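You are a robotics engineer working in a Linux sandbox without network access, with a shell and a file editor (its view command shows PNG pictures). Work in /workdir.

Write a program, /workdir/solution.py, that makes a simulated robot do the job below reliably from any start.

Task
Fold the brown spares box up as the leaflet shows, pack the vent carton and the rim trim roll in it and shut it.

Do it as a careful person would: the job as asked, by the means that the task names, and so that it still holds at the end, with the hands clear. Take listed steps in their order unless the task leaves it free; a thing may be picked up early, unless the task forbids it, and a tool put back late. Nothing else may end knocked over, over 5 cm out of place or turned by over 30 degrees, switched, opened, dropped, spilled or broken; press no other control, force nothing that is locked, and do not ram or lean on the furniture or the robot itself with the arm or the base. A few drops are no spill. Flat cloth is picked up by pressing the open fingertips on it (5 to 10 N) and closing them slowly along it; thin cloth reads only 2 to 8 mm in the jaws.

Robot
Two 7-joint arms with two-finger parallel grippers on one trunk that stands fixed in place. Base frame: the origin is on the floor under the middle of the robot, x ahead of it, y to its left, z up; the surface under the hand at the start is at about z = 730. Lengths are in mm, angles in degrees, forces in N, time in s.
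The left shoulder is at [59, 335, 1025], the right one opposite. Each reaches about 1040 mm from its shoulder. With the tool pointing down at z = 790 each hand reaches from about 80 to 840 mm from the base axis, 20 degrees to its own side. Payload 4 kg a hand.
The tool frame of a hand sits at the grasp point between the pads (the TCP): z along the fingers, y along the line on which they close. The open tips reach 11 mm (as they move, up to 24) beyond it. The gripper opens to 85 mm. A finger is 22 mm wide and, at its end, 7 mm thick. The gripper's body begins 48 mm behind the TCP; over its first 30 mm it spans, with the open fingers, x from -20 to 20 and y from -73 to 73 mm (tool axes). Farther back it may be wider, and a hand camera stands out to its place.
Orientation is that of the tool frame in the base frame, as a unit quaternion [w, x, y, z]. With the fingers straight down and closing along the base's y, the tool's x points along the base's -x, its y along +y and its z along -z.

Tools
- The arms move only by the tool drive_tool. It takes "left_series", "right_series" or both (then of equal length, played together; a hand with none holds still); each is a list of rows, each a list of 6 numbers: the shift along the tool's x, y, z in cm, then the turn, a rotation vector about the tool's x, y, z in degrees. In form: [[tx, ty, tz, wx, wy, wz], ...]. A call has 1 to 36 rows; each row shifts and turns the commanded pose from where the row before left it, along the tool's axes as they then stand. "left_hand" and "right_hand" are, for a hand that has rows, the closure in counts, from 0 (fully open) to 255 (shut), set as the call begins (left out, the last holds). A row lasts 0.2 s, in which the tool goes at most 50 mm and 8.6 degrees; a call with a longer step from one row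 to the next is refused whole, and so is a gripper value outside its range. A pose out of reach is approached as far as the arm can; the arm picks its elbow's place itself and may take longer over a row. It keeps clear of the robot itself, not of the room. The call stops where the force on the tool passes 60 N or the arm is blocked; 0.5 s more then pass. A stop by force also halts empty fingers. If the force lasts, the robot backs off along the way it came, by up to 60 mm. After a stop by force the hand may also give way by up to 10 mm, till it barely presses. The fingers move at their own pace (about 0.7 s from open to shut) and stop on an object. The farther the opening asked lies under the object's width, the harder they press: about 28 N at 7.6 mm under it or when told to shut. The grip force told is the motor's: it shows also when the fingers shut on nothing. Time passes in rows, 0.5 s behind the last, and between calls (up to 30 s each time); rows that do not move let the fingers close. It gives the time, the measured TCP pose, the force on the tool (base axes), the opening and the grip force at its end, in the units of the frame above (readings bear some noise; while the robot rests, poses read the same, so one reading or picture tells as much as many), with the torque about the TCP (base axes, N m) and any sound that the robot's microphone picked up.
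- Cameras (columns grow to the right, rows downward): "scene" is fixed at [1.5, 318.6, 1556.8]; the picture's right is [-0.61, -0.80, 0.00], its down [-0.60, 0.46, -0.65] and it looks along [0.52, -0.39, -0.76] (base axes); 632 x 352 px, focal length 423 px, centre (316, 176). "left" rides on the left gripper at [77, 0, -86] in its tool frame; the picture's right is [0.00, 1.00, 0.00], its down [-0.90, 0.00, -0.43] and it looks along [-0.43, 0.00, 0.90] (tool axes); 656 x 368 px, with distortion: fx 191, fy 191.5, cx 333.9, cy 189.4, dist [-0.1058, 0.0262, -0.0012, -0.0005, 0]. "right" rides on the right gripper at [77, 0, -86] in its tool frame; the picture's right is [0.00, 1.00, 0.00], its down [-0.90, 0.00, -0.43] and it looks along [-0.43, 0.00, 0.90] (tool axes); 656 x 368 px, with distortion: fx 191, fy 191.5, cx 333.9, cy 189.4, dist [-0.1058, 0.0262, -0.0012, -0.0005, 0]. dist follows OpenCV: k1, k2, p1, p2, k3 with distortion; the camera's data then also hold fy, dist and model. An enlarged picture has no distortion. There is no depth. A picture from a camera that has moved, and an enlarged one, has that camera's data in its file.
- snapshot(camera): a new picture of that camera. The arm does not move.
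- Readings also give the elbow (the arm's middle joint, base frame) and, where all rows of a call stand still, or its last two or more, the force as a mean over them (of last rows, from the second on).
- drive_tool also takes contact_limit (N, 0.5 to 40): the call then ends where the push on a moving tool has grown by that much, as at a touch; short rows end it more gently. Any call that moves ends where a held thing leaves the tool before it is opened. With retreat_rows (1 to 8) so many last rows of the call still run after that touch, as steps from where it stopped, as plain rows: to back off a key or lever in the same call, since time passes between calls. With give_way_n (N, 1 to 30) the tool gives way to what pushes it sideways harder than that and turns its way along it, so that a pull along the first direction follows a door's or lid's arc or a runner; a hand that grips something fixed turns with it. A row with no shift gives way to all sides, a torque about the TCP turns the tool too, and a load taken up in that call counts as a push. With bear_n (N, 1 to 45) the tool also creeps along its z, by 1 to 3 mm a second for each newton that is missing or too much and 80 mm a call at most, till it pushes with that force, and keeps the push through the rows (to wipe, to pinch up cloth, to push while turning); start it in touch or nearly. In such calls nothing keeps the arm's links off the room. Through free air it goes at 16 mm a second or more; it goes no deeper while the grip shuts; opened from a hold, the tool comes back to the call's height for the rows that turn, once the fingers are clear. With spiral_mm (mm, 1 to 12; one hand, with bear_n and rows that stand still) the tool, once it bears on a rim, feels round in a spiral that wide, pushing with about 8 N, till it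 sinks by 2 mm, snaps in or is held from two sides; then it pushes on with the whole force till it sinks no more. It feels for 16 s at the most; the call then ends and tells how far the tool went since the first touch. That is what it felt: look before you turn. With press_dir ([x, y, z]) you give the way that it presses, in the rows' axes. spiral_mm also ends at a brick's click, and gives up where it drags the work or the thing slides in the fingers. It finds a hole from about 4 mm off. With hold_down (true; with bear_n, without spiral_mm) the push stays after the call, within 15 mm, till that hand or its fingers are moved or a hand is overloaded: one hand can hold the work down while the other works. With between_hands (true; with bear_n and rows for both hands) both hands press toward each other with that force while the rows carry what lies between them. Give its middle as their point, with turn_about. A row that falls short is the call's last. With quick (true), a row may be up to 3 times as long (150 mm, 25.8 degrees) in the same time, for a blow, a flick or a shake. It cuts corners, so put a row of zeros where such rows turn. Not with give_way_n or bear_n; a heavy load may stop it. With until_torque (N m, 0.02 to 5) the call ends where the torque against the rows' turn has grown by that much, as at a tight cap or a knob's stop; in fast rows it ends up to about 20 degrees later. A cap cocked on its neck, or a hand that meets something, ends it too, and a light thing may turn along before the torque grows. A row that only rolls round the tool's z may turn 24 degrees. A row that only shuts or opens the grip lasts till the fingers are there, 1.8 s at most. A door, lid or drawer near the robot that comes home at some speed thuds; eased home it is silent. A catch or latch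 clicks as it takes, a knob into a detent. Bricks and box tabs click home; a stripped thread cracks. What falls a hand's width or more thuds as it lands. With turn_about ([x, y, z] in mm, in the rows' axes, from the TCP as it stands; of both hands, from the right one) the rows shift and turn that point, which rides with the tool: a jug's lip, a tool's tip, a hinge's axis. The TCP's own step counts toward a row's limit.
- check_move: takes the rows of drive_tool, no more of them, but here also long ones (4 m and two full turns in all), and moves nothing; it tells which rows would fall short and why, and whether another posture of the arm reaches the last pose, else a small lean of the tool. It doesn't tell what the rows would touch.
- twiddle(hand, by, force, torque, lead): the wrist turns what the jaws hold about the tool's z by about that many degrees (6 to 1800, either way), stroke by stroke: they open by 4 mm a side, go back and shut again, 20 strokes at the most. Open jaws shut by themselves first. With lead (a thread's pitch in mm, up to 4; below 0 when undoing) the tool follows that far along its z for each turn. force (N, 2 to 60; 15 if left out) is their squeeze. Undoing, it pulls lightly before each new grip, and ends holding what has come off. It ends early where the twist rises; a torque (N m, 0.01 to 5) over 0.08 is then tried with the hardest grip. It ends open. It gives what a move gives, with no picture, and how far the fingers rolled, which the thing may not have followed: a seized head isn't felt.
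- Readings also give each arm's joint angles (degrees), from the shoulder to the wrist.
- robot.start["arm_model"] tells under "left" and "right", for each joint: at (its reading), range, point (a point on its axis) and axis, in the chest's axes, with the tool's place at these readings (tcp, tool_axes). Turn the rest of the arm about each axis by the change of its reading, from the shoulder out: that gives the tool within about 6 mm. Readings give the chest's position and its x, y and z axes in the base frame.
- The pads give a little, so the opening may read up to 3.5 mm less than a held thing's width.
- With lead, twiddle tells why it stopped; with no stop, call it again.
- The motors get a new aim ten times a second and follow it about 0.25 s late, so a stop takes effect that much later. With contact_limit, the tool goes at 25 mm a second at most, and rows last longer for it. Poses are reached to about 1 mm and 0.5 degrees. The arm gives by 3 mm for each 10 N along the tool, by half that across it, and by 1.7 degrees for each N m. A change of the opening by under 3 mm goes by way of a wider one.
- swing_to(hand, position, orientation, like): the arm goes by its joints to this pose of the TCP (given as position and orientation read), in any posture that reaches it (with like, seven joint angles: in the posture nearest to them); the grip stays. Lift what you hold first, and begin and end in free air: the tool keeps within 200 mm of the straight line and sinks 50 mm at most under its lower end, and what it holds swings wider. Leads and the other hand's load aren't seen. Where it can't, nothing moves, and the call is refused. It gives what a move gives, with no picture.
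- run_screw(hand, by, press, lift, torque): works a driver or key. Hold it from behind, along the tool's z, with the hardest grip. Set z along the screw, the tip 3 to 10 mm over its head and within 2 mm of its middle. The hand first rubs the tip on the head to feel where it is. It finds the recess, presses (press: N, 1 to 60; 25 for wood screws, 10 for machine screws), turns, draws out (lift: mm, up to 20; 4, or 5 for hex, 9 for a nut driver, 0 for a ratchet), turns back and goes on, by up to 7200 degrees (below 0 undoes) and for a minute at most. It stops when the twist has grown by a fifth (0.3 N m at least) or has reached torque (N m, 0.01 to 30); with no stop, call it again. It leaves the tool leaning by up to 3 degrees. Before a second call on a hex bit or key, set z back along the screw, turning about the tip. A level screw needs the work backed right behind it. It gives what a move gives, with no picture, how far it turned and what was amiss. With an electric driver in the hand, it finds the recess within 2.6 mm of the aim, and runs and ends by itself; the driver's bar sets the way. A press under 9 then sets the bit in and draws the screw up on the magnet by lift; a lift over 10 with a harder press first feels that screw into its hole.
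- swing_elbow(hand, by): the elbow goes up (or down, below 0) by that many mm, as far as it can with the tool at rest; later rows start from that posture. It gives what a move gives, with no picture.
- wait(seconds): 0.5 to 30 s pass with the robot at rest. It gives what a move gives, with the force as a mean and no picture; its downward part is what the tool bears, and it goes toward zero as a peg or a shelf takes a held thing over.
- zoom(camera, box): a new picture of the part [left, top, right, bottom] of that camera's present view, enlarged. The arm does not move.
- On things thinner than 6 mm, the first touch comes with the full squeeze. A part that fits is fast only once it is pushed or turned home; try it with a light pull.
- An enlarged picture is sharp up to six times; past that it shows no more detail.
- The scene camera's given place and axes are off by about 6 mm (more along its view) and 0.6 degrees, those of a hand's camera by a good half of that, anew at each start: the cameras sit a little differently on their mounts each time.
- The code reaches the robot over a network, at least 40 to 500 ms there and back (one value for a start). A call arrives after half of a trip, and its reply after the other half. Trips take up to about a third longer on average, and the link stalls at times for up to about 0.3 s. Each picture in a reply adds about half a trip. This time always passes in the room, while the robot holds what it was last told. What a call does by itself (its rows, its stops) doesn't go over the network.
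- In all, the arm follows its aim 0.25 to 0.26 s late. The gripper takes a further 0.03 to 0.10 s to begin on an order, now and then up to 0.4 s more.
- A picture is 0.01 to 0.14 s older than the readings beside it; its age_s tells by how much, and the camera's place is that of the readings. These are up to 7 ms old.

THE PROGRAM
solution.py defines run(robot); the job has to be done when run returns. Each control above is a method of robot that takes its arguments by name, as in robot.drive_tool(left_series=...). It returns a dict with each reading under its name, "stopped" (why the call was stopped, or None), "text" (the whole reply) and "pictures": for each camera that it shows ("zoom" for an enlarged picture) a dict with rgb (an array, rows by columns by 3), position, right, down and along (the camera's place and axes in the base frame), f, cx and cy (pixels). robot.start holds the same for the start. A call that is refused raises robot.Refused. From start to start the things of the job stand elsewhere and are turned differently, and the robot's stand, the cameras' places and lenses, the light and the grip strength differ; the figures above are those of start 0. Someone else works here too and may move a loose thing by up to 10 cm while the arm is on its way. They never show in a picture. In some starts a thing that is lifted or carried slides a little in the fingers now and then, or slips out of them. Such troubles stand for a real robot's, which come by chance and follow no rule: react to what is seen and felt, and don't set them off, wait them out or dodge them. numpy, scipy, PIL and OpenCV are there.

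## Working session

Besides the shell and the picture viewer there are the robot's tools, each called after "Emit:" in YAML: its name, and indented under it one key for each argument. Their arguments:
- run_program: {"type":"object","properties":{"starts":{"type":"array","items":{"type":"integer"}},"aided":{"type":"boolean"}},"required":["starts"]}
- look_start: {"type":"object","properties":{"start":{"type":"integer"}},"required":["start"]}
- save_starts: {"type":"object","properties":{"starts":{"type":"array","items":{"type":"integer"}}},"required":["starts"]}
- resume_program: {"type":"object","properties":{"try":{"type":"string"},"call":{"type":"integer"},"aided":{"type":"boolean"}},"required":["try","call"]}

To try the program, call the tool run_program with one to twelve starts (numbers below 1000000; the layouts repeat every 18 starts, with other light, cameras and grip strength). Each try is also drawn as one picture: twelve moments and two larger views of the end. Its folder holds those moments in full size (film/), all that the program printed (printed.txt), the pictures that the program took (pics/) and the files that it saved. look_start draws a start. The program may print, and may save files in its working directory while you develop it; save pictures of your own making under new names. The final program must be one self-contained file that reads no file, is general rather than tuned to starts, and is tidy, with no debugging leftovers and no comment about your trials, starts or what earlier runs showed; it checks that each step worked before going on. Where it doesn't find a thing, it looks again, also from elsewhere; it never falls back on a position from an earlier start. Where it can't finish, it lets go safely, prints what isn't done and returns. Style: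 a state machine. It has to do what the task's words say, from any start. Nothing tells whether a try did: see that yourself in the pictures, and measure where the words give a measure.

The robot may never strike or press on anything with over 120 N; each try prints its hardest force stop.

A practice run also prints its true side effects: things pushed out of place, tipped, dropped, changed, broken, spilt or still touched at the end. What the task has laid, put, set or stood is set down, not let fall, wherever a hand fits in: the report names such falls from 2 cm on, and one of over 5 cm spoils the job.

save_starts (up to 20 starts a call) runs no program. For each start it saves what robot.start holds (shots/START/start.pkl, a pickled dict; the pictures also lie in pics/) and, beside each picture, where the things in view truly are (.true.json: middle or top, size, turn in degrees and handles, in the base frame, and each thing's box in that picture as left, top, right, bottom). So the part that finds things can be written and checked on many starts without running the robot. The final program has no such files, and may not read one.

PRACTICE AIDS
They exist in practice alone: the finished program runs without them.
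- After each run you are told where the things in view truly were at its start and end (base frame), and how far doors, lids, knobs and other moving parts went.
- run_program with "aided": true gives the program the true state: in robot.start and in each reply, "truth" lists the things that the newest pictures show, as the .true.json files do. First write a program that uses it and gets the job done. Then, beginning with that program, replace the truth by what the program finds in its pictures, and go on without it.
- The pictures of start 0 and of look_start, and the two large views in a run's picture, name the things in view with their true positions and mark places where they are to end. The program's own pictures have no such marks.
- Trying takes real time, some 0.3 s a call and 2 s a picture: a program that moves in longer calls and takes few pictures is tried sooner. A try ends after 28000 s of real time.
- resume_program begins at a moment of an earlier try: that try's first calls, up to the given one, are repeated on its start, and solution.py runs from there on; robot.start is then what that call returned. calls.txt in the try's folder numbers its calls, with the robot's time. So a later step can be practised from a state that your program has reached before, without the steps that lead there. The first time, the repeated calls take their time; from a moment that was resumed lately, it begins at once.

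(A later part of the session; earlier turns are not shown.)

```bash
cd /workdir; cat dev/src/c_vision.py dev/src/d_motion.py
```

```text
# ---------------------------------------------------------------------------------------------
# Seeing
# ---------------------------------------------------------------------------------------------

TABLE_COLOUR = vec(112, 148, 130)
PLACE = dict(x=30.0, y=30.0, yaw=10.0)      # how far a fit may be expected to move a thing
FOUND = 0.5                                 # the share of a thing's outline that has to agree


class View:
    """A picture with its colours sorted. `mount` corrects the camera's given place: a shift, a turn
    in degrees, and the pixels by which the card's edge seems to lie too far out."""

    def __init__(self, picture, mount):
        self.picture = picture
        self.mount = mount
        self.axes = np.array([picture["right"], picture["down"], picture["along"]], float)
        rgb = cv2.GaussianBlur(np.asarray(picture["rgb"], np.float32), (0, 0), 0.7)
        green = (rgb[..., 1] > 1.15 * rgb[..., 0] + 3) & (rgb[..., 1] > rgb[..., 2])
        glare = rgb.min(axis=2) > 225
        if green.sum() > 500:
            rgb *= TABLE_COLOUR / np.median(rgb[green], axis=0)
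        self.green = rgb[..., 1]
        total = rgb.sum(axis=2) + 15
        warm = (rgb[..., 0] - rgb[..., 1]) / total
        yellow = (rgb[..., 1] - rgb[..., 2]) / total
        light = total / TABLE_COLOUR.sum()
        bright = np.maximum(light - 1.45, glare - 0.5) / 10
        # Each tone is above zero on things of that colour.
        self.tones = {
            "table": np.minimum(-0.04 - warm, yellow),
            "brown": np.minimum(warm + 0.025, yellow - 0.035),
            "blue": np.maximum(-0.02 - yellow, np.minimum(bright, 0.02 - yellow)),
            "black": np.minimum.reduce([warm + 0.045, 0.035 - yellow, yellow + 0.03, (0.95 - light) / 5])}
        labels, _ = ndimage.label(self.tones["black"] > 0)
        own_hand = np.isin(labels, labels[-1, labels.shape[1] // 4:-labels.shape[1] // 4]) & (labels > 0)
        self.masks = {colour: (tone > 0) & ~own_hand for colour, tone in self.tones.items()}
        # White counts as blue only where it is print or glare on something blue.
        labels, _ = ndimage.label(self.masks["blue"])
        share = np.bincount(labels.ravel(), (yellow < -0.07).ravel()) / np.bincount(labels.ravel())
        self.masks["blue"] &= share[labels] > 0.15
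        self.masks["black"] = ndimage.binary_fill_holes(self.masks["black"]) & ~self.masks["blue"]

    @property
    def eye(self):
        return self.picture["position"] + self.mount[:3] @ self.axes

    def project(self, points):
        """The pixels at which the points show; far off the picture for those out of sight."""
        picture = self.picture
        axes = Rotation.from_rotvec(np.radians(self.mount[3:6])).as_matrix() @ self.axes
        x, y, z = np.moveaxis((points - self.eye) @ axes.T, -1, 0)
        x, y = x / np.maximum(z, 1e-3), y / np.maximum(z, 1e-3)
        r2 = x * x + y * y
        k1, k2, p1, p2, k3 = picture.get("dist", np.zeros(5))
        gain = 1 + r2 * (k1 + r2 * (k2 + r2 * k3))
        u = (x * gain + 2 * p1 * x * y + p2 * (r2 + 2 * x * x)) * picture["f"] + picture["cx"]
        v = (y * gain + 2 * p2 * x * y + p1 * (r2 + 2 * y * y)) * picture.get("fy", picture["f"]) + picture["cy"]
        return np.where((r2 < 6)[..., None], np.stack([u, v], -1), -1e4)

    def background(self, colour):
        return (self.masks["table"] | self.masks["brown"]) & ~self.masks[colour]

    @staticmethod
    def sample(image, pixels, order=0):
        return ndimage.map_coordinates(image.astype(np.float32), [pixels[..., 1], pixels[..., 0]], order=order)

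    def contrast(self, colour, points):
        """1 where the points show that colour, -1 on its background, 0 on anything else."""
        return self.sample(self.masks[colour] * 1.0 - self.background(colour), self.project(points))

    def find_edges(self, thing, reach):
        """Looks across the thing's expected outline for the real one, so many pixels each way."""
        which, points, normals = thing.outline(self.eye, 5.0)
        pixels = self.project(points)
        along = self.project(points + thing.edges(which)[1]) - pixels
        across = along @ [[0, 1], [-1, 0]] / (np.linalg.norm(along, axis=1)[:, None] + 1e-9)
        across *= np.sign(np.sum(across * (self.project(points + normals) - pixels), axis=1))[:, None]
        steps = np.arange(-reach - 2, reach + 2.1, 0.5)
        lines = pixels[:, None] + steps[:, None] * across[:, None]
        tone = self.sample(self.tones[thing.colour], lines, order=1)
        inside = self.sample(self.masks[thing.colour], lines) > 0
        outside = self.sample(self.background(thing.colour), lines) > 0
        before, after = tone[:, 4:-5], tone[:, 5:-4]
        crossing = (before > 0) & (after <= 0) & inside[:, :-9] & outside[:, 9:]
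        offsets = np.where(crossing, steps[4:-5] + 0.5 * before / np.maximum(before - after, 1e-9), np.inf)
        offsets = offsets[np.arange(len(which)), np.abs(offsets).argmin(axis=1)]
        found = np.isfinite(offsets)
        plain = (inside | outside)[:, [0, -1]].all(axis=1)
        pixels, across = pixels[found] + offsets[found, None] * across[found], across[found]
        if thing.colour == "black":
            pixels = self.halfway(pixels, across)
        return which[found], pixels, across, np.sum(plain | found)

    def halfway(self, pixels, across):
        """In the blur at a dark thing's edge the background's hue prevails: brightness tells the edge better."""
        steps = np.arange(-1.5, 3.6, 0.5)
        light = self.sample(self.green, pixels[:, None] + steps[:, None] * across[:, None], order=1)
        dark = (light[:, -1:] - light) / np.maximum(light[:, -1:] - light[:, :1], 10)
        return pixels + (steps[0] - 0.25 + 0.5 * np.clip(dark, 0, 1).sum(axis=1))[:, None] * across


def match(thing, views, margin, shifts=((0, 0),), yaws=(0,)):
    """How well the thing's outline suits the views (-1 to 1), for each of the turns and shifts."""
    centre = thing.frame.origin
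    shifts = np.c_[shifts, np.zeros(len(shifts))][:, None] + centre
    scores = np.zeros((len(yaws), len(shifts)))
    for view in views:
        _, points, normals = thing.outline(view.eye, margin)
        every = max(1, len(points) * scores.size // 3000000)
        for sign in (1, -1) if len(points) else ():
            probes = (points - sign * margin * normals - centre)[::every]
            for row, yaw in zip(scores, yaws):
                row += sign * view.contrast(thing.colour, shifts + probes @ turn(Z, yaw).T).mean(axis=1)
    return scores / (2 * len(views))


def search(thing, views, span, step, yaws, allowed=None, count=1):
    """The likeliest states of the thing within span of where it was, the best first."""
    ticks = np.arange(-span, span + 1, step)
    shifts = np.stack(np.meshgrid(ticks, ticks), -1).reshape(-1, 2)
    if allowed:
        shifts = shifts[allowed(shifts + thing.frame.origin[:2])]
    if not len(shifts):
        return []
    scores = match(thing, views, max(0.8 * step, 4.0), shifts, yaws)
    states = []
    for row in np.argsort(-scores.max(axis=1))[:count]:
        x, y = thing.frame.origin[:2] + shifts[scores[row].argmax()]
        states.append(dict(thing.state, x=x, y=y, yaw=wrap(thing.state["yaw"] + yaws[row])))
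    return states


def fit(thing, views, spreads, mounts=()):
    """Fits the outline to the edges in the views. Free to change are the entries of the thing's state
    that have a spread, and the given camera mounts. Tells what share of the outline in sight agrees."""
    free = [(thing.state, key, thing.state[key], spread) for key, spread in spreads.items()]
    free += [(mount, i, 0.0, spread) for mount in mounts for i, spread in enumerate((4, 4, 8, 0.5, 0.5, 0.5, 0.5))]
    for reach in (7, 5, 3, 2.5, 2.5):
        edges = [view.find_edges(thing, reach) for view in views]

        def misses():
            points = thing.edges()[0]
            return np.concatenate([
                np.sum((pixels - view.project(points[which])) * across, axis=1) - view.mount[6]
                for view, (which, pixels, across, _) in zip(views, edges)])

        miss = misses()
        if len(miss) < 12:
            return 0.0
        slopes = []
        for owner, key, _, spread in free:
            owner[key] += 0.01 * spread
            slopes.append((miss - misses()) / 0.01)
            owner[key] -= 0.01 * spread
        slopes = np.array(slopes)
        drift = np.array([(owner[key] - expected) / spread for owner, key, expected, spread in free])
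        change = np.zeros(len(free))
        for _ in range(5):
            weighted = slopes / (1 + ((miss - change @ slopes) / (reach / 4)) ** 2)
            change = np.linalg.solve(weighted @ slopes.T + np.eye(len(free)), weighted @ miss - drift)
        for (owner, key, _, spread), amount in zip(free, change):
            owner[key] += amount * spread
    return np.sum(np.abs(misses()) < 1.5) / sum(edge[3] for edge in edges)


def locate(thing, views, spreads, span, step, yaws, allowed=None, mounts=()):
    """Finds the thing where it was or else within span of there. Tells whether it was found.
    The given camera mounts are fitted anew along with it."""
    def agreement(state):
        thing.state = dict(state)
        for mount in mounts:
            mount[:] = 0
        return fit(thing, views, spreads, mounts)

    def sharpen(state):
        thing.state = state
        return search(thing, views, step, step / 4, np.arange(-8, 9, 2) if len(yaws) > 1 else yaws)[0]

    before = dict(thing.state)
    if not mounts and agreement(before) > FOUND + 0.25:
        return True
    thing.state = before
    guesses = [sharpen(state) for state in [before] + search(thing, views, span, step, yaws, allowed, count=5)]
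    if agreement(max(guesses, key=agreement)) > FOUND:
        return True
    thing.state = before
    return False


def read_hinges(thing, views, shapes):
    """Gives the thing that one of the shapes (hinge angles by name) which suits the views best.
    It stays as expected where they can't tell."""
    expected = dict(thing.state)

    def score(shape):
        thing.state.update(shape)
        return match(thing, views, 4.0)[0, 0] - max(abs(shape[name] - expected[name]) for name in shape) / 4000

    thing.state.update(max(shapes, key=score))


def angles_of(name, first, last, step):
    return [{name: float(angle)} for angle in range(first, last + 1, step)]


class TableMap:
    """The table seen from above: where its top is, and what other things stand on it."""

    CELL = 4.0
    CORNER = vec(100, -700)
    SIZE = (220, 350)

    def __init__(self, views, height):
        cells = np.moveaxis(np.indices(self.SIZE), 0, -1) * self.CELL + self.CORNER
        points = np.dstack([cells, np.full(self.SIZE, height)])
        bare = np.any([view.sample(view.masks["table"], view.project(points)) for view in views], axis=0)
        labels, _ = ndimage.label(ndimage.binary_opening(bare, iterations=2))
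        areas = np.bincount(labels.ravel())
        self.bare = (labels > 0) & (areas[labels] > 1500)
        if not self.bare.any():
            raise Setback("the table is not in sight")
        self.top = self.fill(np.argwhere(self.bare))
        self.inside = ndimage.distance_transform_edt(np.pad(self.top, 1))[1:-1, 1:-1] * self.CELL
        self.inside -= ndimage.distance_transform_edt(~self.top) * self.CELL
        self.clear = None

    def fill(self, cells):
        hull = cv2.convexHull(np.round(cells[:, ::-1]).astype(np.int32))
        return cv2.fillConvexPoly(np.zeros(self.SIZE, np.uint8), hull, 1) > 0

    def mark_obstacles(self, things):
        """Whatever hides the table, besides these things, is to be kept clear of."""
        blocked = self.top & ~self.bare
        for thing in things:
            for corners, rotation, shift in zip(thing.corners, *thing.placements()):
                footprint = self.fill(((corners @ rotation.T + shift)[:, :2] - self.CORNER) / self.CELL)
                blocked &= ndimage.distance_transform_edt(~footprint) * self.CELL > 12 + corners[:, 2].max()
        blocked = ndimage.binary_opening(blocked, iterations=4)
        self.clear = ndimage.distance_transform_edt(~blocked) * self.CELL if blocked.any() else self.inside * 0 + 500

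    def read(self, image, points):
        cells = (np.asarray(points)[..., :2] - self.CORNER) / self.CELL
        return ndimage.map_coordinates(image, np.moveaxis(cells, -1, 0), order=1, mode="nearest")

    def from_edge(self, points):
        return self.read(self.inside, points)

    def from_obstacles(self, points):
        return self.read(self.clear, points)


# ---------------------------------------------------------------------------------------------
# Hands
# ---------------------------------------------------------------------------------------------

# How a hand is held: the heading of its camera seen from above, and how far and toward which
# heading its wrist leans.
Stance = namedtuple("Stance", "camera lean toward", defaults=(0, 0))
UPRIGHT = Stance(180)
TIP = 24.0                  # from the TCP to the ends of the shut fingers
WRIST = 334.0               # from there back to the wrist
REACH = (275.0, 712.0)      # how near to and how far from its shoulder a wrist goes with ease
SHUT, OPEN = 0.0, 85.3


def tool_axes(pose):
    """A pose is the fingertips' place, the camera's heading and the wrist's lean along x and y."""
    lean = Rotation.from_rotvec(np.radians([-pose[5], pose[4], 0.0])).as_matrix()
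    return lean @ turn(Z, pose[3]) * vec(1, -1, -1)


def tool_point(pose):
    return pose[:3] - TIP * tool_axes(pose)[:, 2]


class Hand:
    """One arm. Its fingertips are steered in the frame that the rig works in."""

    POSTURE = (-17, 27, -60, 67, 23, 99, 143)       # elbow up and out
    JOINT_STIFFNESS = vec(1000, 1000, 1000, 1000, 480, 480, 480) * 1e3     # N mm per radian
    TOOL_GIVE = np.diag([0.14, 0.14, 0.31])         # mm per N

    def __init__(self, rig, side, start):
        self.rig = rig
        self.side = side
        self.outward = 1 if side == "left" else -1
        chest = np.array(start["chest axes"], float).T
        origin = np.array(start["chest position"], float)
        model = start["arm_model"][side]
        self.joint_zero = np.array(model["at"], float)
        self.joint_points = np.array(model["point"], float) @ chest.T + origin
        self.joint_axes = np.array(model["axis"], float) @ chest.T
        self.joint_axes /= np.linalg.norm(self.joint_axes, axis=1)[:, None]
        self.shoulder = self.joint_points[1]
        self.aim = self.measured()
        self.stance = UPRIGHT

    def reading(self, name):
        return np.array(self.rig.reply[f"{self.side}_{name}"], float)

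    def wrap_camera(self, heading):
        """The same heading, within the range that the wrist turns through."""
        return wrap(heading, 135.0 if self.side == "left" else -135.0)

    def measured(self):
        axes = Rotation.from_quat(np.roll(self.reading("orientation"), -1)).as_matrix()
        up = -axes[:, 2]
        lean = np.degrees(np.arccos(np.clip(up[2], -1, 1))) * up[:2] / max(np.hypot(*up[:2]), 1e-9)
        camera = tool_axes(np.r_[0, 0, 0, 0, lean]).T @ axes[:, 0]
        heading = self.wrap_camera(np.degrees(np.arctan2(-camera[1], camera[0])))
        return np.r_[self.reading("position") + TIP * axes[:, 2], heading, lean]

    @property
    def tip(self):
        return self.rig.frame.local(self.measured()[:3])

    @property
    def aimed_tip(self):
        return self.rig.frame.local(self.aim[:3])

    @property
    def force(self):
        return self.reading("force") @ self.rig.frame.axes

    @property
    def opening(self):
        return float(self.reading("gripper_width"))

    @property
    def holding(self):
        return self.opening > 1.5 and self.reading("grasp_force") > 5

    def strain(self, tips, stance, frame):
        """How far the wrist would be out of easy reach with the fingertips at these places (base frame)."""
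        lean = stance.lean * np.array(cos_sin(frame.heading(stance.toward)))
        arm = tips - WRIST * tool_axes(np.r_[0, 0, 0, 0, lean])[:, 2] - self.shoulder
        length = np.linalg.norm(arm, axis=-1, keepdims=True)
        level = np.maximum(np.sum(arm[..., :2] ** 2, axis=-1, keepdims=True), 1.0)
        return arm[..., :2] * length * (length - np.clip(length, *REACH)) / level

    def pose(self, tip, stance, frame=None):
        """The pose for that place and stance; the hand leans a little more where its reach asks for it."""
        frame = frame or self.rig.frame
        tip = frame.world(tip)
        relief = np.clip(-self.strain(tip, stance, frame) / WRIST, -0.3, 0.3)
        lean = stance.lean * np.array(cos_sin(frame.heading(stance.toward))) + np.degrees(relief)
        return np.r_[tip + 9 * np.linalg.norm(relief) * Z, self.wrap_camera(frame.heading(stance.camera)), lean]

    def compliance(self):
        """The matrix that tells how far a force on the fingertips bends the arm as it now stands."""
        rotation, shift, points, axes = np.eye(3), np.zeros(3), [], []
        for point, axis, angle in zip(self.joint_points, self.joint_axes,
                                      self.reading("joint angles") - self.joint_zero):
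            points.append(rotation @ point + shift)
            axes.append(rotation @ axis)
            step = turn(axis, angle)
            shift = shift + rotation @ (point - step @ point)
            rotation = rotation @ step
        pose = self.measured()
        at_tip = np.cross(axes, pose[:3] - np.array(points))
        at_tool = np.cross(axes, tool_point(pose) - np.array(points))
        tool = tool_axes(pose)
        give = at_tool.T @ (at_tip / self.JOINT_STIFFNESS[:, None]) + tool @ self.TOOL_GIVE @ tool.T
        return self.rig.frame.axes.T @ give @ self.rig.frame.axes

    def bend(self, force):
        """How far to aim beyond a contact to meet that force; no farther than the arm takes without stopping."""
        bend = self.compliance() @ force
        return bend * min(1.0, 33 / np.linalg.norm(bend))

    def path(self, *tips, stance=None):
        self.stance = stance or self.stance
        return [self.pose(tip, self.stance) for tip in tips]

    def move(self, *tips, stance=None, grip=None, **options):
        grips = {} if grip is None else {self: grip}
        return self.rig.drive({self: self.path(*tips, stance=stance)}, grips, **options)

    def sink(self, *tips, limit=6.0):
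        """Goes where nothing should be in the way, gently enough to stop if something is.
        The arm follows short rows more exactly than long ones."""
        if self.move(*tips, touch=limit, step=5):
            raise Setback(f"the {self.side} hand met something")

    def lift_off(self, height):
        """The path that takes the load off the fingertips without dragging them, and then rises."""
        tip = self.measured()[:3]
        return [np.r_[tip + rise * Z, self.aim[3:]] for rise in (3, max(3, height - self.tip[2]))]

    def grip(self, opening):
        self.rig.drive({self: [self.aim] * 2}, {self: opening})

    def swing(self, pose, posture=None):
        """Goes by the joints. This also sets the hand's aim anew, which stops and loads leave a little off."""
        like = self.reading("joint angles") if posture is None else posture
        orientation = np.roll(Rotation.from_matrix(tool_axes(pose)).as_quat(), 1)
        reply = self.rig.call("swing_to", hand=self.side, position=tool_point(pose).tolist(),
                              orientation=orientation.tolist(), like=[float(angle) for angle in like])
        if reply["stopped"]:
            raise Setback(reply["stopped"])
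        self.aim = pose


class Rig:
    """The robot with its two hands and its latest readings."""

    def __init__(self, robot):
        self.robot = robot
        self.reply = robot.start
        self.sounds = ""
        self.frame = Frame(0, 0, TABLE_HEIGHT)
        self.left = Hand(self, "left", robot.start)
        self.right = Hand(self, "right", robot.start)
        self.hands = (self.left, self.right)

    def call(self, control, **arguments):
        try:
            reply = getattr(self.robot, control)(**arguments)
        except self.robot.Refused as refusal:
            raise Setback(f"{control} was refused: {refusal}") from refusal
        if "left_position" in reply:
            self.reply = reply
            self.sounds += str(reply.get("heard") or "")
            for hand in self.hands if reply["stopped"] else ():
                hand.aim = hand.measured()
        return reply

    def wait(self, seconds):
        self.call("wait", seconds=float(seconds))

    @staticmethod
    def subdivide(start, waypoints, step):
        poses = []
        for goal in waypoints:
            shift = np.linalg.norm(goal[:3] - start[:3])
            angle = np.hypot(goal[3] - start[3], np.linalg.norm(goal[4:] - start[4:]))
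            count = max(1, int(np.ceil(max(shift / step, angle / 7.0) - 1e-6)))
            poses += list(np.linspace(start, goal, count + 1)[1:])
            start = goal
        return poses

    @staticmethod
    def rows(poses):
        rows = []
        for start, goal in zip(poses, poses[1:]):
            axes = tool_axes(start)
            shift = (tool_point(goal) - tool_point(start)) @ axes / 10
            twist = Rotation.from_matrix(axes.T @ tool_axes(goal)).as_rotvec()
            rows.append(np.r_[shift, np.degrees(twist)].tolist())
        return rows

    def drive(self, paths, grips=None, step=40, touch=None):
        """Takes the hands along their paths. With touch, it tells whether so hard a touch ended the move."""
        paths = {hand: self.subdivide(hand.aim, path, step) for hand, path in paths.items()}
        length = max(map(len, paths.values()))
        for first in range(0, length, 36):
            arguments = {"contact_limit": touch} if touch else {}
            for hand, path in paths.items():
                poses = [path[min(i, len(path) - 1)] for i in range(first, min(first + 36, length))]
                arguments[f"{hand.side}_series"] = self.rows([hand.aim] + poses)
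                if grips and hand in grips:
                    arguments[f"{hand.side}_hand"] = round(np.interp(grips[hand], (SHUT, 42, OPEN), (255, 128, 0)))
                hand.aim = poses[-1]
            stopped = self.call("drive_tool", **arguments)["stopped"]
            if stopped and "left the tool" in stopped:
                raise Slipped(stopped)
            if stopped and touch:
                return True
            if stopped:
                raise Setback(stopped)
            for hand in paths:
                if np.linalg.norm(hand.measured()[:3] - hand.aim[:3]) > 12 + np.linalg.norm(hand.force):
                    hand.aim = hand.measured()
                    raise Setback(f"the {hand.side} hand fell short of its aim")
        return False
```

```bash
cd /workdir; cat dev/src/e_bench.py
```

```text
# ---------------------------------------------------------------------------------------------
# Keeping track of the things and moving them about
# ---------------------------------------------------------------------------------------------

# The front hand works at the front wall's end of the box, the rear hand at the lid's end.
FRONT, REAR = 1, -1
HOME = {FRONT: vec(20, 130, 230), REAR: vec(20, -170, 230)}
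PINNING = {FRONT: Stance(180, 30, 90), REAR: Stance(180, 30, 270)}
LENGTHWISE = Stance(270)
TUCKING = Stance(270, 10, 0)
ANCHORING = Stance(270, 84, 90)

# The places that are hardest to reach, and the room that the fingers need round the blank.
FOLDING_REACH = [(end, (sign * x, y, z), stance) for sign in (1, -1) for end, x, y, z, stance in (
    (REAR, 160, -22, 0, UPRIGHT), (REAR, 138, -92, 14, UPRIGHT), (FRONT, 138, 92, 14, UPRIGHT),
    (REAR, 146, -235, 0, UPRIGHT), (FRONT, 62, -205, 3, PINNING[FRONT]), (FRONT, 0, 50, 60, UPRIGHT))]
SHUTTING_REACH = [(REAR, (18, 90, 110), TUCKING), (REAR, (10, -290, 120), LENGTHWISE),
                  (FRONT, (-18, 74, 59), ANCHORING)]
FINGER_ROOM = np.array([(x, y, 0) for x, y in (
    (152, -22), (-152, -22), (140, -235), (-140, -235), (0, 190), (0, -335), (140, 120), (-140, 120))], float)
HAND_ROOM = np.array([(185, y, 0) for y in (-260, -180, -100, -20, 60, 120)], float)

# Points on an open hand: toward its camera, along its jaws and above its fingertips.
HAND_SHAPE = np.array([(along, sign * across, up) for sign in (1, -1) for along, across, up in (
    (11, 50, 13), (-11, 50, 13), (0, 60, 40), (20, 73, 72), (-20, 73, 72), (60, 16, 107), (99, 16, 107),
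    (-55, 20, 114), (80, 47, 160))], float)


class Bench:
    """What is known of the table and the things on it, and the ways to shift them."""

    def __init__(self, robot):
        self.rig = Rig(robot)
        self.mounts = {hand: np.zeros(7) for hand in self.rig.hands}
        self.box = Thing("brown", blank_slabs(), 8.0)
        self.carton = Thing("blue", carton_slabs(*CARTON_SIZE), 4.0)
        self.roll = Thing("black", roll_slabs(), 5.0)
        self.loose_items = [self.carton, self.roll]
        self.loose_hinges = set()
        self.height = TABLE_HEIGHT
        self.table = None
        self.place = None       # where the box is to lie
        self.hand = {}

    # --- looking

    def views(self, *hands):
        return [View(self.rig.call("snapshot", camera=hand.side)["pictures"][hand.side], self.mounts[hand])
                for hand in hands or self.rig.hands]

    def survey(self, attempt):
        """Finds the table, the box and the items from high up, each attempt from another place."""
        rig = self.rig
        x, y = ((470, 200), (400, 260), (520, 150))[attempt % 3]
        rig.frame = Frame(0, 0, self.height)
        rig.drive({hand: [np.r_[hand.aim[:2], max(hand.aim[2], self.height + 350), hand.aim[3:]],
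                          np.r_[420, hand.outward * np.clip(hand.outward * hand.aim[1], 120, 400),
                                self.height + 370, hand.aim[3:]]] for hand in rig.hands},
                  dict.fromkeys(rig.hands, SHUT))
        for hand in rig.hands:
            hand.swing(hand.pose((x, y * hand.outward, 390), UPRIGHT), Hand.POSTURE)
        views = self.views()
        self.table = TableMap(views, self.height)
        self.box.state.update(x=450.0, y=-100.0, yaw=0.0, handed=1)
        if not locate(self.box, views, PLACE, 360, 18, np.arange(0, 360, 10), self.on_table, self.mounts.values()):
            raise Setback("the box is not to be seen")
        if abs(self.box.state["yaw"]) > 90:
            self.box.state.update(yaw=wrap(self.box.state["yaw"] + 180), handed=-1)
        for item in self.loose_items:
            item.state.update(x=450.0, y=100.0)
            if not self.locate_item(item, views, 450):
                raise Setback(f"the {item.slabs[0].name} is not to be seen")
        self.table.mark_obstacles([self.box] + self.loose_items)
        self.hand = dict(zip((FRONT, REAR), rig.hands[::self.box.state["handed"]]))
        self.place = self.choose_place(FOLDING_REACH)
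        rig.frame = self.box.frame

    def on_table(self, points):
        return self.table.from_edge(points) > 0

    def locate_item(self, item, views, span):
        if item is self.roll:
            return locate(item, views, dict(x=30.0, y=30.0), span, 8, [0], self.on_table)
        return locate(item, views, PLACE, span, 8, np.arange(0, 180, 15), self.on_table)

    def follow_box(self, views, shapes=None):
        """Brings the box's place up to date, and reads which of the given shapes it has."""
        spreads = dict(PLACE, **dict.fromkeys(self.loose_hinges, 6.0))
        if not locate(self.box, views, spreads, 144, 12, np.arange(-30, 31, 6)):
            raise Setback("the box is not to be seen")
        if shapes:
            read_hinges(self.box, views, shapes)
            fit(self.box, views, dict(spreads, **dict.fromkeys(shapes[0], 6.0)))
        self.rig.frame = self.box.frame

    def go_home(self, frame=None):
        rig = self.rig
        paths = {hand: [hand.pose(HOME[end], UPRIGHT, frame or self.place)] for end, hand in self.hand.items()}
        if any(np.abs(path[0] - hand.aim).max() > 2 or hand.opening > 2 for hand, path in paths.items()):
            rig.drive(paths, dict.fromkeys(rig.hands, SHUT))
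        for hand in rig.hands:
            hand.stance = UPRIGHT
            hand.swing(hand.aim)

    def look_round(self):
        self.go_home()
        views = self.views()
        self.follow_box(views)
        for item in self.loose_items:
            self.locate_item(item, views, 128)

    def check_place(self):
        """Looks whether the box lies at its place with nothing in the way."""
        self.look_round()
        if self.off_place() > 18 or any(self.in_the_way(item, [self.box.frame], 12) for item in self.loose_items):
            raise Misplaced("the things are not where the work needs them")

    def off_place(self):
        ends = [(0, 150, 0), (0, -250, 0)]
        return np.linalg.norm(self.box.frame.world(ends) - self.place.world(ends), axis=1).max()

    def feel_table(self):
        """Measures the table's height by a touch on the box's floor."""
        self.go_home()
        hand = self.hand[FRONT if self.box.state["y"] * self.box.state["handed"] > 0 else REAR]
        other = self.hand[REAR] if hand is self.hand[FRONT] else self.hand[FRONT]
        self.follow_box(self.views())
        aside = self.rig.frame.world((0, 0, 230)) + 260 * other.outward * Y
        self.rig.drive({hand: hand.path((0, 0, 40), stance=UPRIGHT), other: other.path(self.rig.frame.local(aside))})
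        if not hand.move((0, 0, -30), touch=4):
            raise Setback("the table was not felt")
        hand.move(hand.aimed_tip - 3 * Z)
        lowest = hand.measured()[2] - 9 * np.radians(np.linalg.norm(hand.aim[4:]))
        hand.move((0, 0, 80))
        spot = self.box.frame.origin
        self.follow_box(self.views(other))
        if np.abs(self.box.frame.local(spot)[:2]).max() > 60:
            raise Setback("the box was not under the finger")
        self.height = self.place.origin[2] = lowest - CARD
        for thing in [self.box] + self.loose_items:
            thing.state["z"] = self.height

    def calibrate(self):
        """Finds how the hand cameras sit on their mounts, from views of the blank with the wrists turned."""
        views, places = [], []
        for twist, shift in ((0, (0, 0, 0)), (90, (-40, -60, -50)), (180, (-80, -20, -30))):
            self.rig.drive({hand: [hand.pose(HOME[end] + shift, Stance(180 + end * twist), self.place)]
                            for end, hand in self.hand.items()})
            views += self.views()
            self.follow_box(views[-2:])
            places.append(self.box.frame.origin)
        self.go_home()
        if np.ptp(places, axis=0).max() > 25:
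            raise Setback("the box moved between the views")
        agreement = [fit(self.box, views, PLACE, self.mounts.values()) for _ in range(2)][-1]
        if agreement < 0.85:
            for mount in self.mounts.values():
                mount[:] = 0
            raise Setback("the views of the box do not agree")

    # --- planning

    def choose_place(self, reaches):
        """The place for the box that the hands reach best, with room round it and few items to move."""
        handed, origin = self.box.state["handed"], self.box.frame.origin
        square = Frame(0, 0, 0, 0, handed)
        places = np.array([(x, y, self.height) for x in range(340, 640, 10) for y in range(-320, 321, 10)], float)

        def strain(reaches):
            return np.max([np.linalg.norm(self.hand[end].strain(places + square.world(tip), stance, square), axis=1)
                           for end, tip, stance in reaches], axis=0)

        support = self.table.from_edge(places[:, None] + square.world(FINGER_ROOM)).min(axis=1)
        room = self.table.from_obstacles(places[:, None] + square.world(np.r_[HAND_ROOM, FINGER_ROOM])).min(axis=1)
        costs = ((strain(reaches) / 25) ** 2 + 0.7 * (strain(SHUTTING_REACH) > 0)
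                 + (np.maximum(12 - support, 0) / 8) ** 2 + (np.maximum(30 - room, 0) / 20) ** 2 + 50 * (room < 3)
                 + np.linalg.norm(places - origin, axis=1) / 500)
        outline = square.world(self.box.frame.local(self.box.edges()[0]))[:, :2]
        taken = cKDTree(np.r_[outline, square.world(FINGER_ROOM)[:, :2]])
        for item in self.loose_items:
            gaps, _ = taken.query(item.edges()[0][::4, :2] - places[:, None, :2], distance_upper_bound=60)
            costs += (gaps.min(axis=1) < 25) + np.maximum(45 - gaps.min(axis=1), 0) / 150
        return Frame(*places[costs.argmin()], 0.0, handed)

    def box_way(self):
        """The frames through which the box goes from where it lies to its place."""
        here = self.box.frame
        count = 2 + int(self.off_place() / 8)
        return [Frame(*origin, yaw, here.handed) for origin, yaw in
                zip(np.linspace(here.origin, self.place.origin, count), np.linspace(here.yaw, 0, count))]

    def ground_taken(self, frames):
        points = self.box.frame.local(self.box.edges()[0])
        return cKDTree(np.vstack([frame.world(points) for frame in frames] + [frames[-1].world(FINGER_ROOM)])[:, :2])

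    def in_the_way(self, item, frames, margin):
        return self.ground_taken(frames).query(item.edges()[0][:, :2])[0].min() < margin

    def hand_room(self, tips, heading, item):
        """The room round the open, upright hand at these places, when it is there for that item."""
        points = np.asarray(tips)[..., None, :] + HAND_SHAPE @ turn(Z, heading).T
        others = np.vstack([thing.edges()[0] for thing in [self.box] + self.loose_items if thing is not item])
        others = np.vstack([others[others[:, 2] > self.height + 8], 1e4 * Z])
        return np.minimum(cKDTree(others).query(points)[0],
                          self.table.from_obstacles(points) + 0.15 * HAND_SHAPE[:, 2]).min(axis=-1)

    def parking_place(self, item, frames):
        hand = self.rig.left
        places = np.array([(x, y, self.height) for x in range(240, 800, 10) for y in range(-100, 600, 10)], float)
        half = np.ptp(item.corners[0], axis=0)[:2] / 2
        rim = places[:, None, :2] + half * np.array([(x, y) for x in (-1, 0, 1) for y in (-1, 0, 1)])
        gaps = self.ground_taken(frames).query(rim, distance_upper_bound=60)[0].min(axis=1)
        usable = (gaps > 20) & (self.table.from_edge(rim).min(axis=1) > 15)
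        usable &= (self.hand_room(places, 180, item) > 18) & (self.table.from_obstacles(places) > 60)
        usable &= (places - self.place.origin) @ Y > 0
        for other in self.loose_items:
            usable &= (other is item) | (np.linalg.norm(places - other.frame.origin, axis=1) > 95)
        if not usable.any():
            raise Setback(f"there is no room to put the {item.slabs[0].name} aside")
        costs = (np.linalg.norm(places - item.frame.origin, axis=1) + 4 * np.maximum(45 - gaps, 0)
                 + 3 * np.maximum(60 - self.table.from_edge(rim).min(axis=1), 0)
                 + 5 * np.linalg.norm(hand.strain(places, UPRIGHT, Frame(0, 0, 0)), axis=1))
        return places[usable][costs[usable].argmin()]

    # --- moving things

    def arrange(self, reaches):
        """Puts aside what is in the way and brings the box to the best place for the work."""
        self.look_round()
        self.place = self.choose_place(reaches)
        for item in self.loose_items:
            if self.in_the_way(item, self.box_way(), 8) or self.in_the_way(item, [self.place], 20):
                spot = self.parking_place(item, self.box_way())
                self.pick_up(item, 34)
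                self.put_down(item, [spot], 34)
                self.look_round()
        for attempt in range(4):
            if self.off_place() < 8 + 3 * attempt:
                return
            if any(self.in_the_way(item, self.box_way()[1:], 3) for item in self.loose_items):
                raise Misplaced("an item is in the box's way")
            (self.pull_box if self.box.state["inner wall"] > 80 else self.drag_box)()
            self.look_round()
        raise Setback("the box does not follow the fingers")

    def drag_box(self):
        """Slides the box with one finger pressed on its floor and one on its lid."""
        rig = self.rig
        spots = {self.hand[FRONT]: vec(0, 0, CARD), self.hand[REAR]: vec(0, -245, CARD)}
        rig.drive({hand: hand.path(spot + 90 * Z, stance=UPRIGHT) for hand, spot in spots.items()})
        if rig.drive({hand: hand.path(spot + 9 * Z) for hand, spot in spots.items()}, step=5, touch=6):
            raise Setback("a finger met something above the box")
        rig.drive({hand: hand.path(spot - hand.bend(12 * Z)) for hand, spot in spots.items()}, step=4)
        for _ in range(4):
            self.follow_box(self.views())
            if any(np.linalg.norm(hand.tip - spot) > 50 or hand.force[2] < 3 for hand, spot in spots.items()):
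                raise Misplaced("a finger is not on the box")
            if self.off_place() < 6:
                break
            way, paths = self.box_way(), {}
            for hand in spots:
                pull = hand.tip - way[-1].local(way[0].world(hand.tip))
                pull /= max(np.linalg.norm(pull), 5.0)
                tip = hand.tip + 3 * pull + hand.bend(5 * pull - 12 * Z)
                paths[hand] = [hand.pose(tip, UPRIGHT, frame) for frame in way]
            rig.drive(paths)
            self.box.state.update(x=self.place.origin[0], y=self.place.origin[1], yaw=0.0)
        rig.drive({hand: hand.lift_off(80) for hand in rig.hands})

    def pull_box(self):
        """Slides the box by its finished front wall."""
        hand, way = self.hand[FRONT], self.box_way()
        hold = vec(0, 78.3, 33)
        hand.move(hold + 40 * Z, stance=UPRIGHT, grip=40)
        self.follow_box(self.views())
        hand.move(hold + 30 * Z)
        hand.sink(hold)
        hand.grip(SHUT)
        if not 6 < hand.opening < 14:
            raise Setback("the front wall is not between the fingers")
        rear = self.hand[REAR]
        self.rig.drive({hand: [hand.pose(hold, UPRIGHT, frame) for frame in way],
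                        rear: [rear.pose(HOME[REAR], UPRIGHT, frame) for frame in way]})
        self.box.state.update(x=self.place.origin[0], y=self.place.origin[1], yaw=0.0)
        self.rig.frame = self.box.frame
        hand.grip(30)
        hand.move(hold + 60 * Z)

    def pick_up(self, item, clearance):
        """Takes the item in the left hand and lifts it so high above the table."""
        rig, hand = self.rig, self.rig.left
        rig.frame = Frame(0, 0, self.height)
        rig.right.move((self.place.origin[0], min(self.place.origin[1] - 280, -300), 260), stance=UPRIGHT)
        for height in (max(hand.tip[2], 220), 60, 60):
            before = item.frame.origin
            headings = np.arange(180, 450, 30) if item is self.roll else (item.state["yaw"] - 165) % 180 + vec(165, 345)
            heading = max(headings[headings < 455], key=lambda heading: (
                min(self.hand_room(before, heading, item), 25) - (heading - 180) / 40))
            spot = rig.frame.local(before)
            hand.move(spot * (1, 1, 0) + height * Z, stance=Stance(heading), grip=OPEN)
            if not self.locate_item(item, self.views(hand), 128):
                raise Setback(f"the {item.slabs[0].name} is not to be seen")
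            if np.linalg.norm(item.frame.origin - before) > 30:
                raise Misplaced(f"the {item.slabs[0].name} has moved")
            if height == 60 and np.linalg.norm(item.frame.origin - before) < 5:
                break
        spot = rig.frame.local(item.frame.origin) + 2 * Z
        hand.move(spot + 35 * Z)
        hand.sink(spot)
        width = np.ptp(item.corners[0][:, 1])
        hand.grip(width - 12)
        if not hand.holding or abs(hand.opening - width) > 7:
            raise Setback(f"the {item.slabs[0].name} is not between the fingers")
        hand.move(spot * (1, 1, 0) + (clearance + 2) * Z, step=15)

    def put_down(self, item, route, clearance, yaw=0.0):
        """Carries the item along the route (base frame) and sets it down on what lies at its end."""
        rig, hand = self.rig, self.rig.left
        width = np.ptp(item.corners[0][:, 1])
        spot = rig.frame.local(route[-1]) + 2 * Z
        hand.move(*(rig.frame.local(point) * (1, 1, 0) + (clearance + 2) * Z for point in route),
                  stance=Stance(180 + yaw), step=20)
        if not hand.holding or abs(hand.opening - width) > 12:
            raise Setback(f"the {item.slabs[0].name} slipped from the fingers")
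        hand.move(spot - 4 * Z, touch=4)
        if hand.tip[2] > spot[2] + 16:
            raise Setback(f"the {item.slabs[0].name} met something on its way down")
        hand.grip(width + 14)
        item.state.update(x=route[-1][0], y=route[-1][1], z=route[-1][2], yaw=yaw)
        hand.move(spot + 70 * Z, step=20)
        hand.move(spot * (1, 1, 0) + 230 * Z)

    def let_go(self):
        """Sets down what is held, and lifts both hands clear."""
        rig = self.rig
        rig.frame = Frame(0, 0, self.height)
        for hand in rig.hands:
            if hand.holding:
                if hand.opening > 15:
                    rig.drive({hand: [np.r_[hand.aim[:2], self.height - 2, hand.aim[3:]]]}, touch=4)
                hand.grip(min(hand.opening + 25, OPEN))
        middle = (rig.left.tip[1] + rig.right.tip[1]) / 2
        for hand in sorted(rig.hands, key=lambda hand: -hand.tip[2]):
            path = hand.lift_off(200)
            apart = max(0.0, 150 - hand.outward * (hand.tip[1] - middle))
            rig.drive({hand: path + [path[-1] + np.r_[apart * hand.outward * Y, 0, 0, 0]]}, step=25)
```

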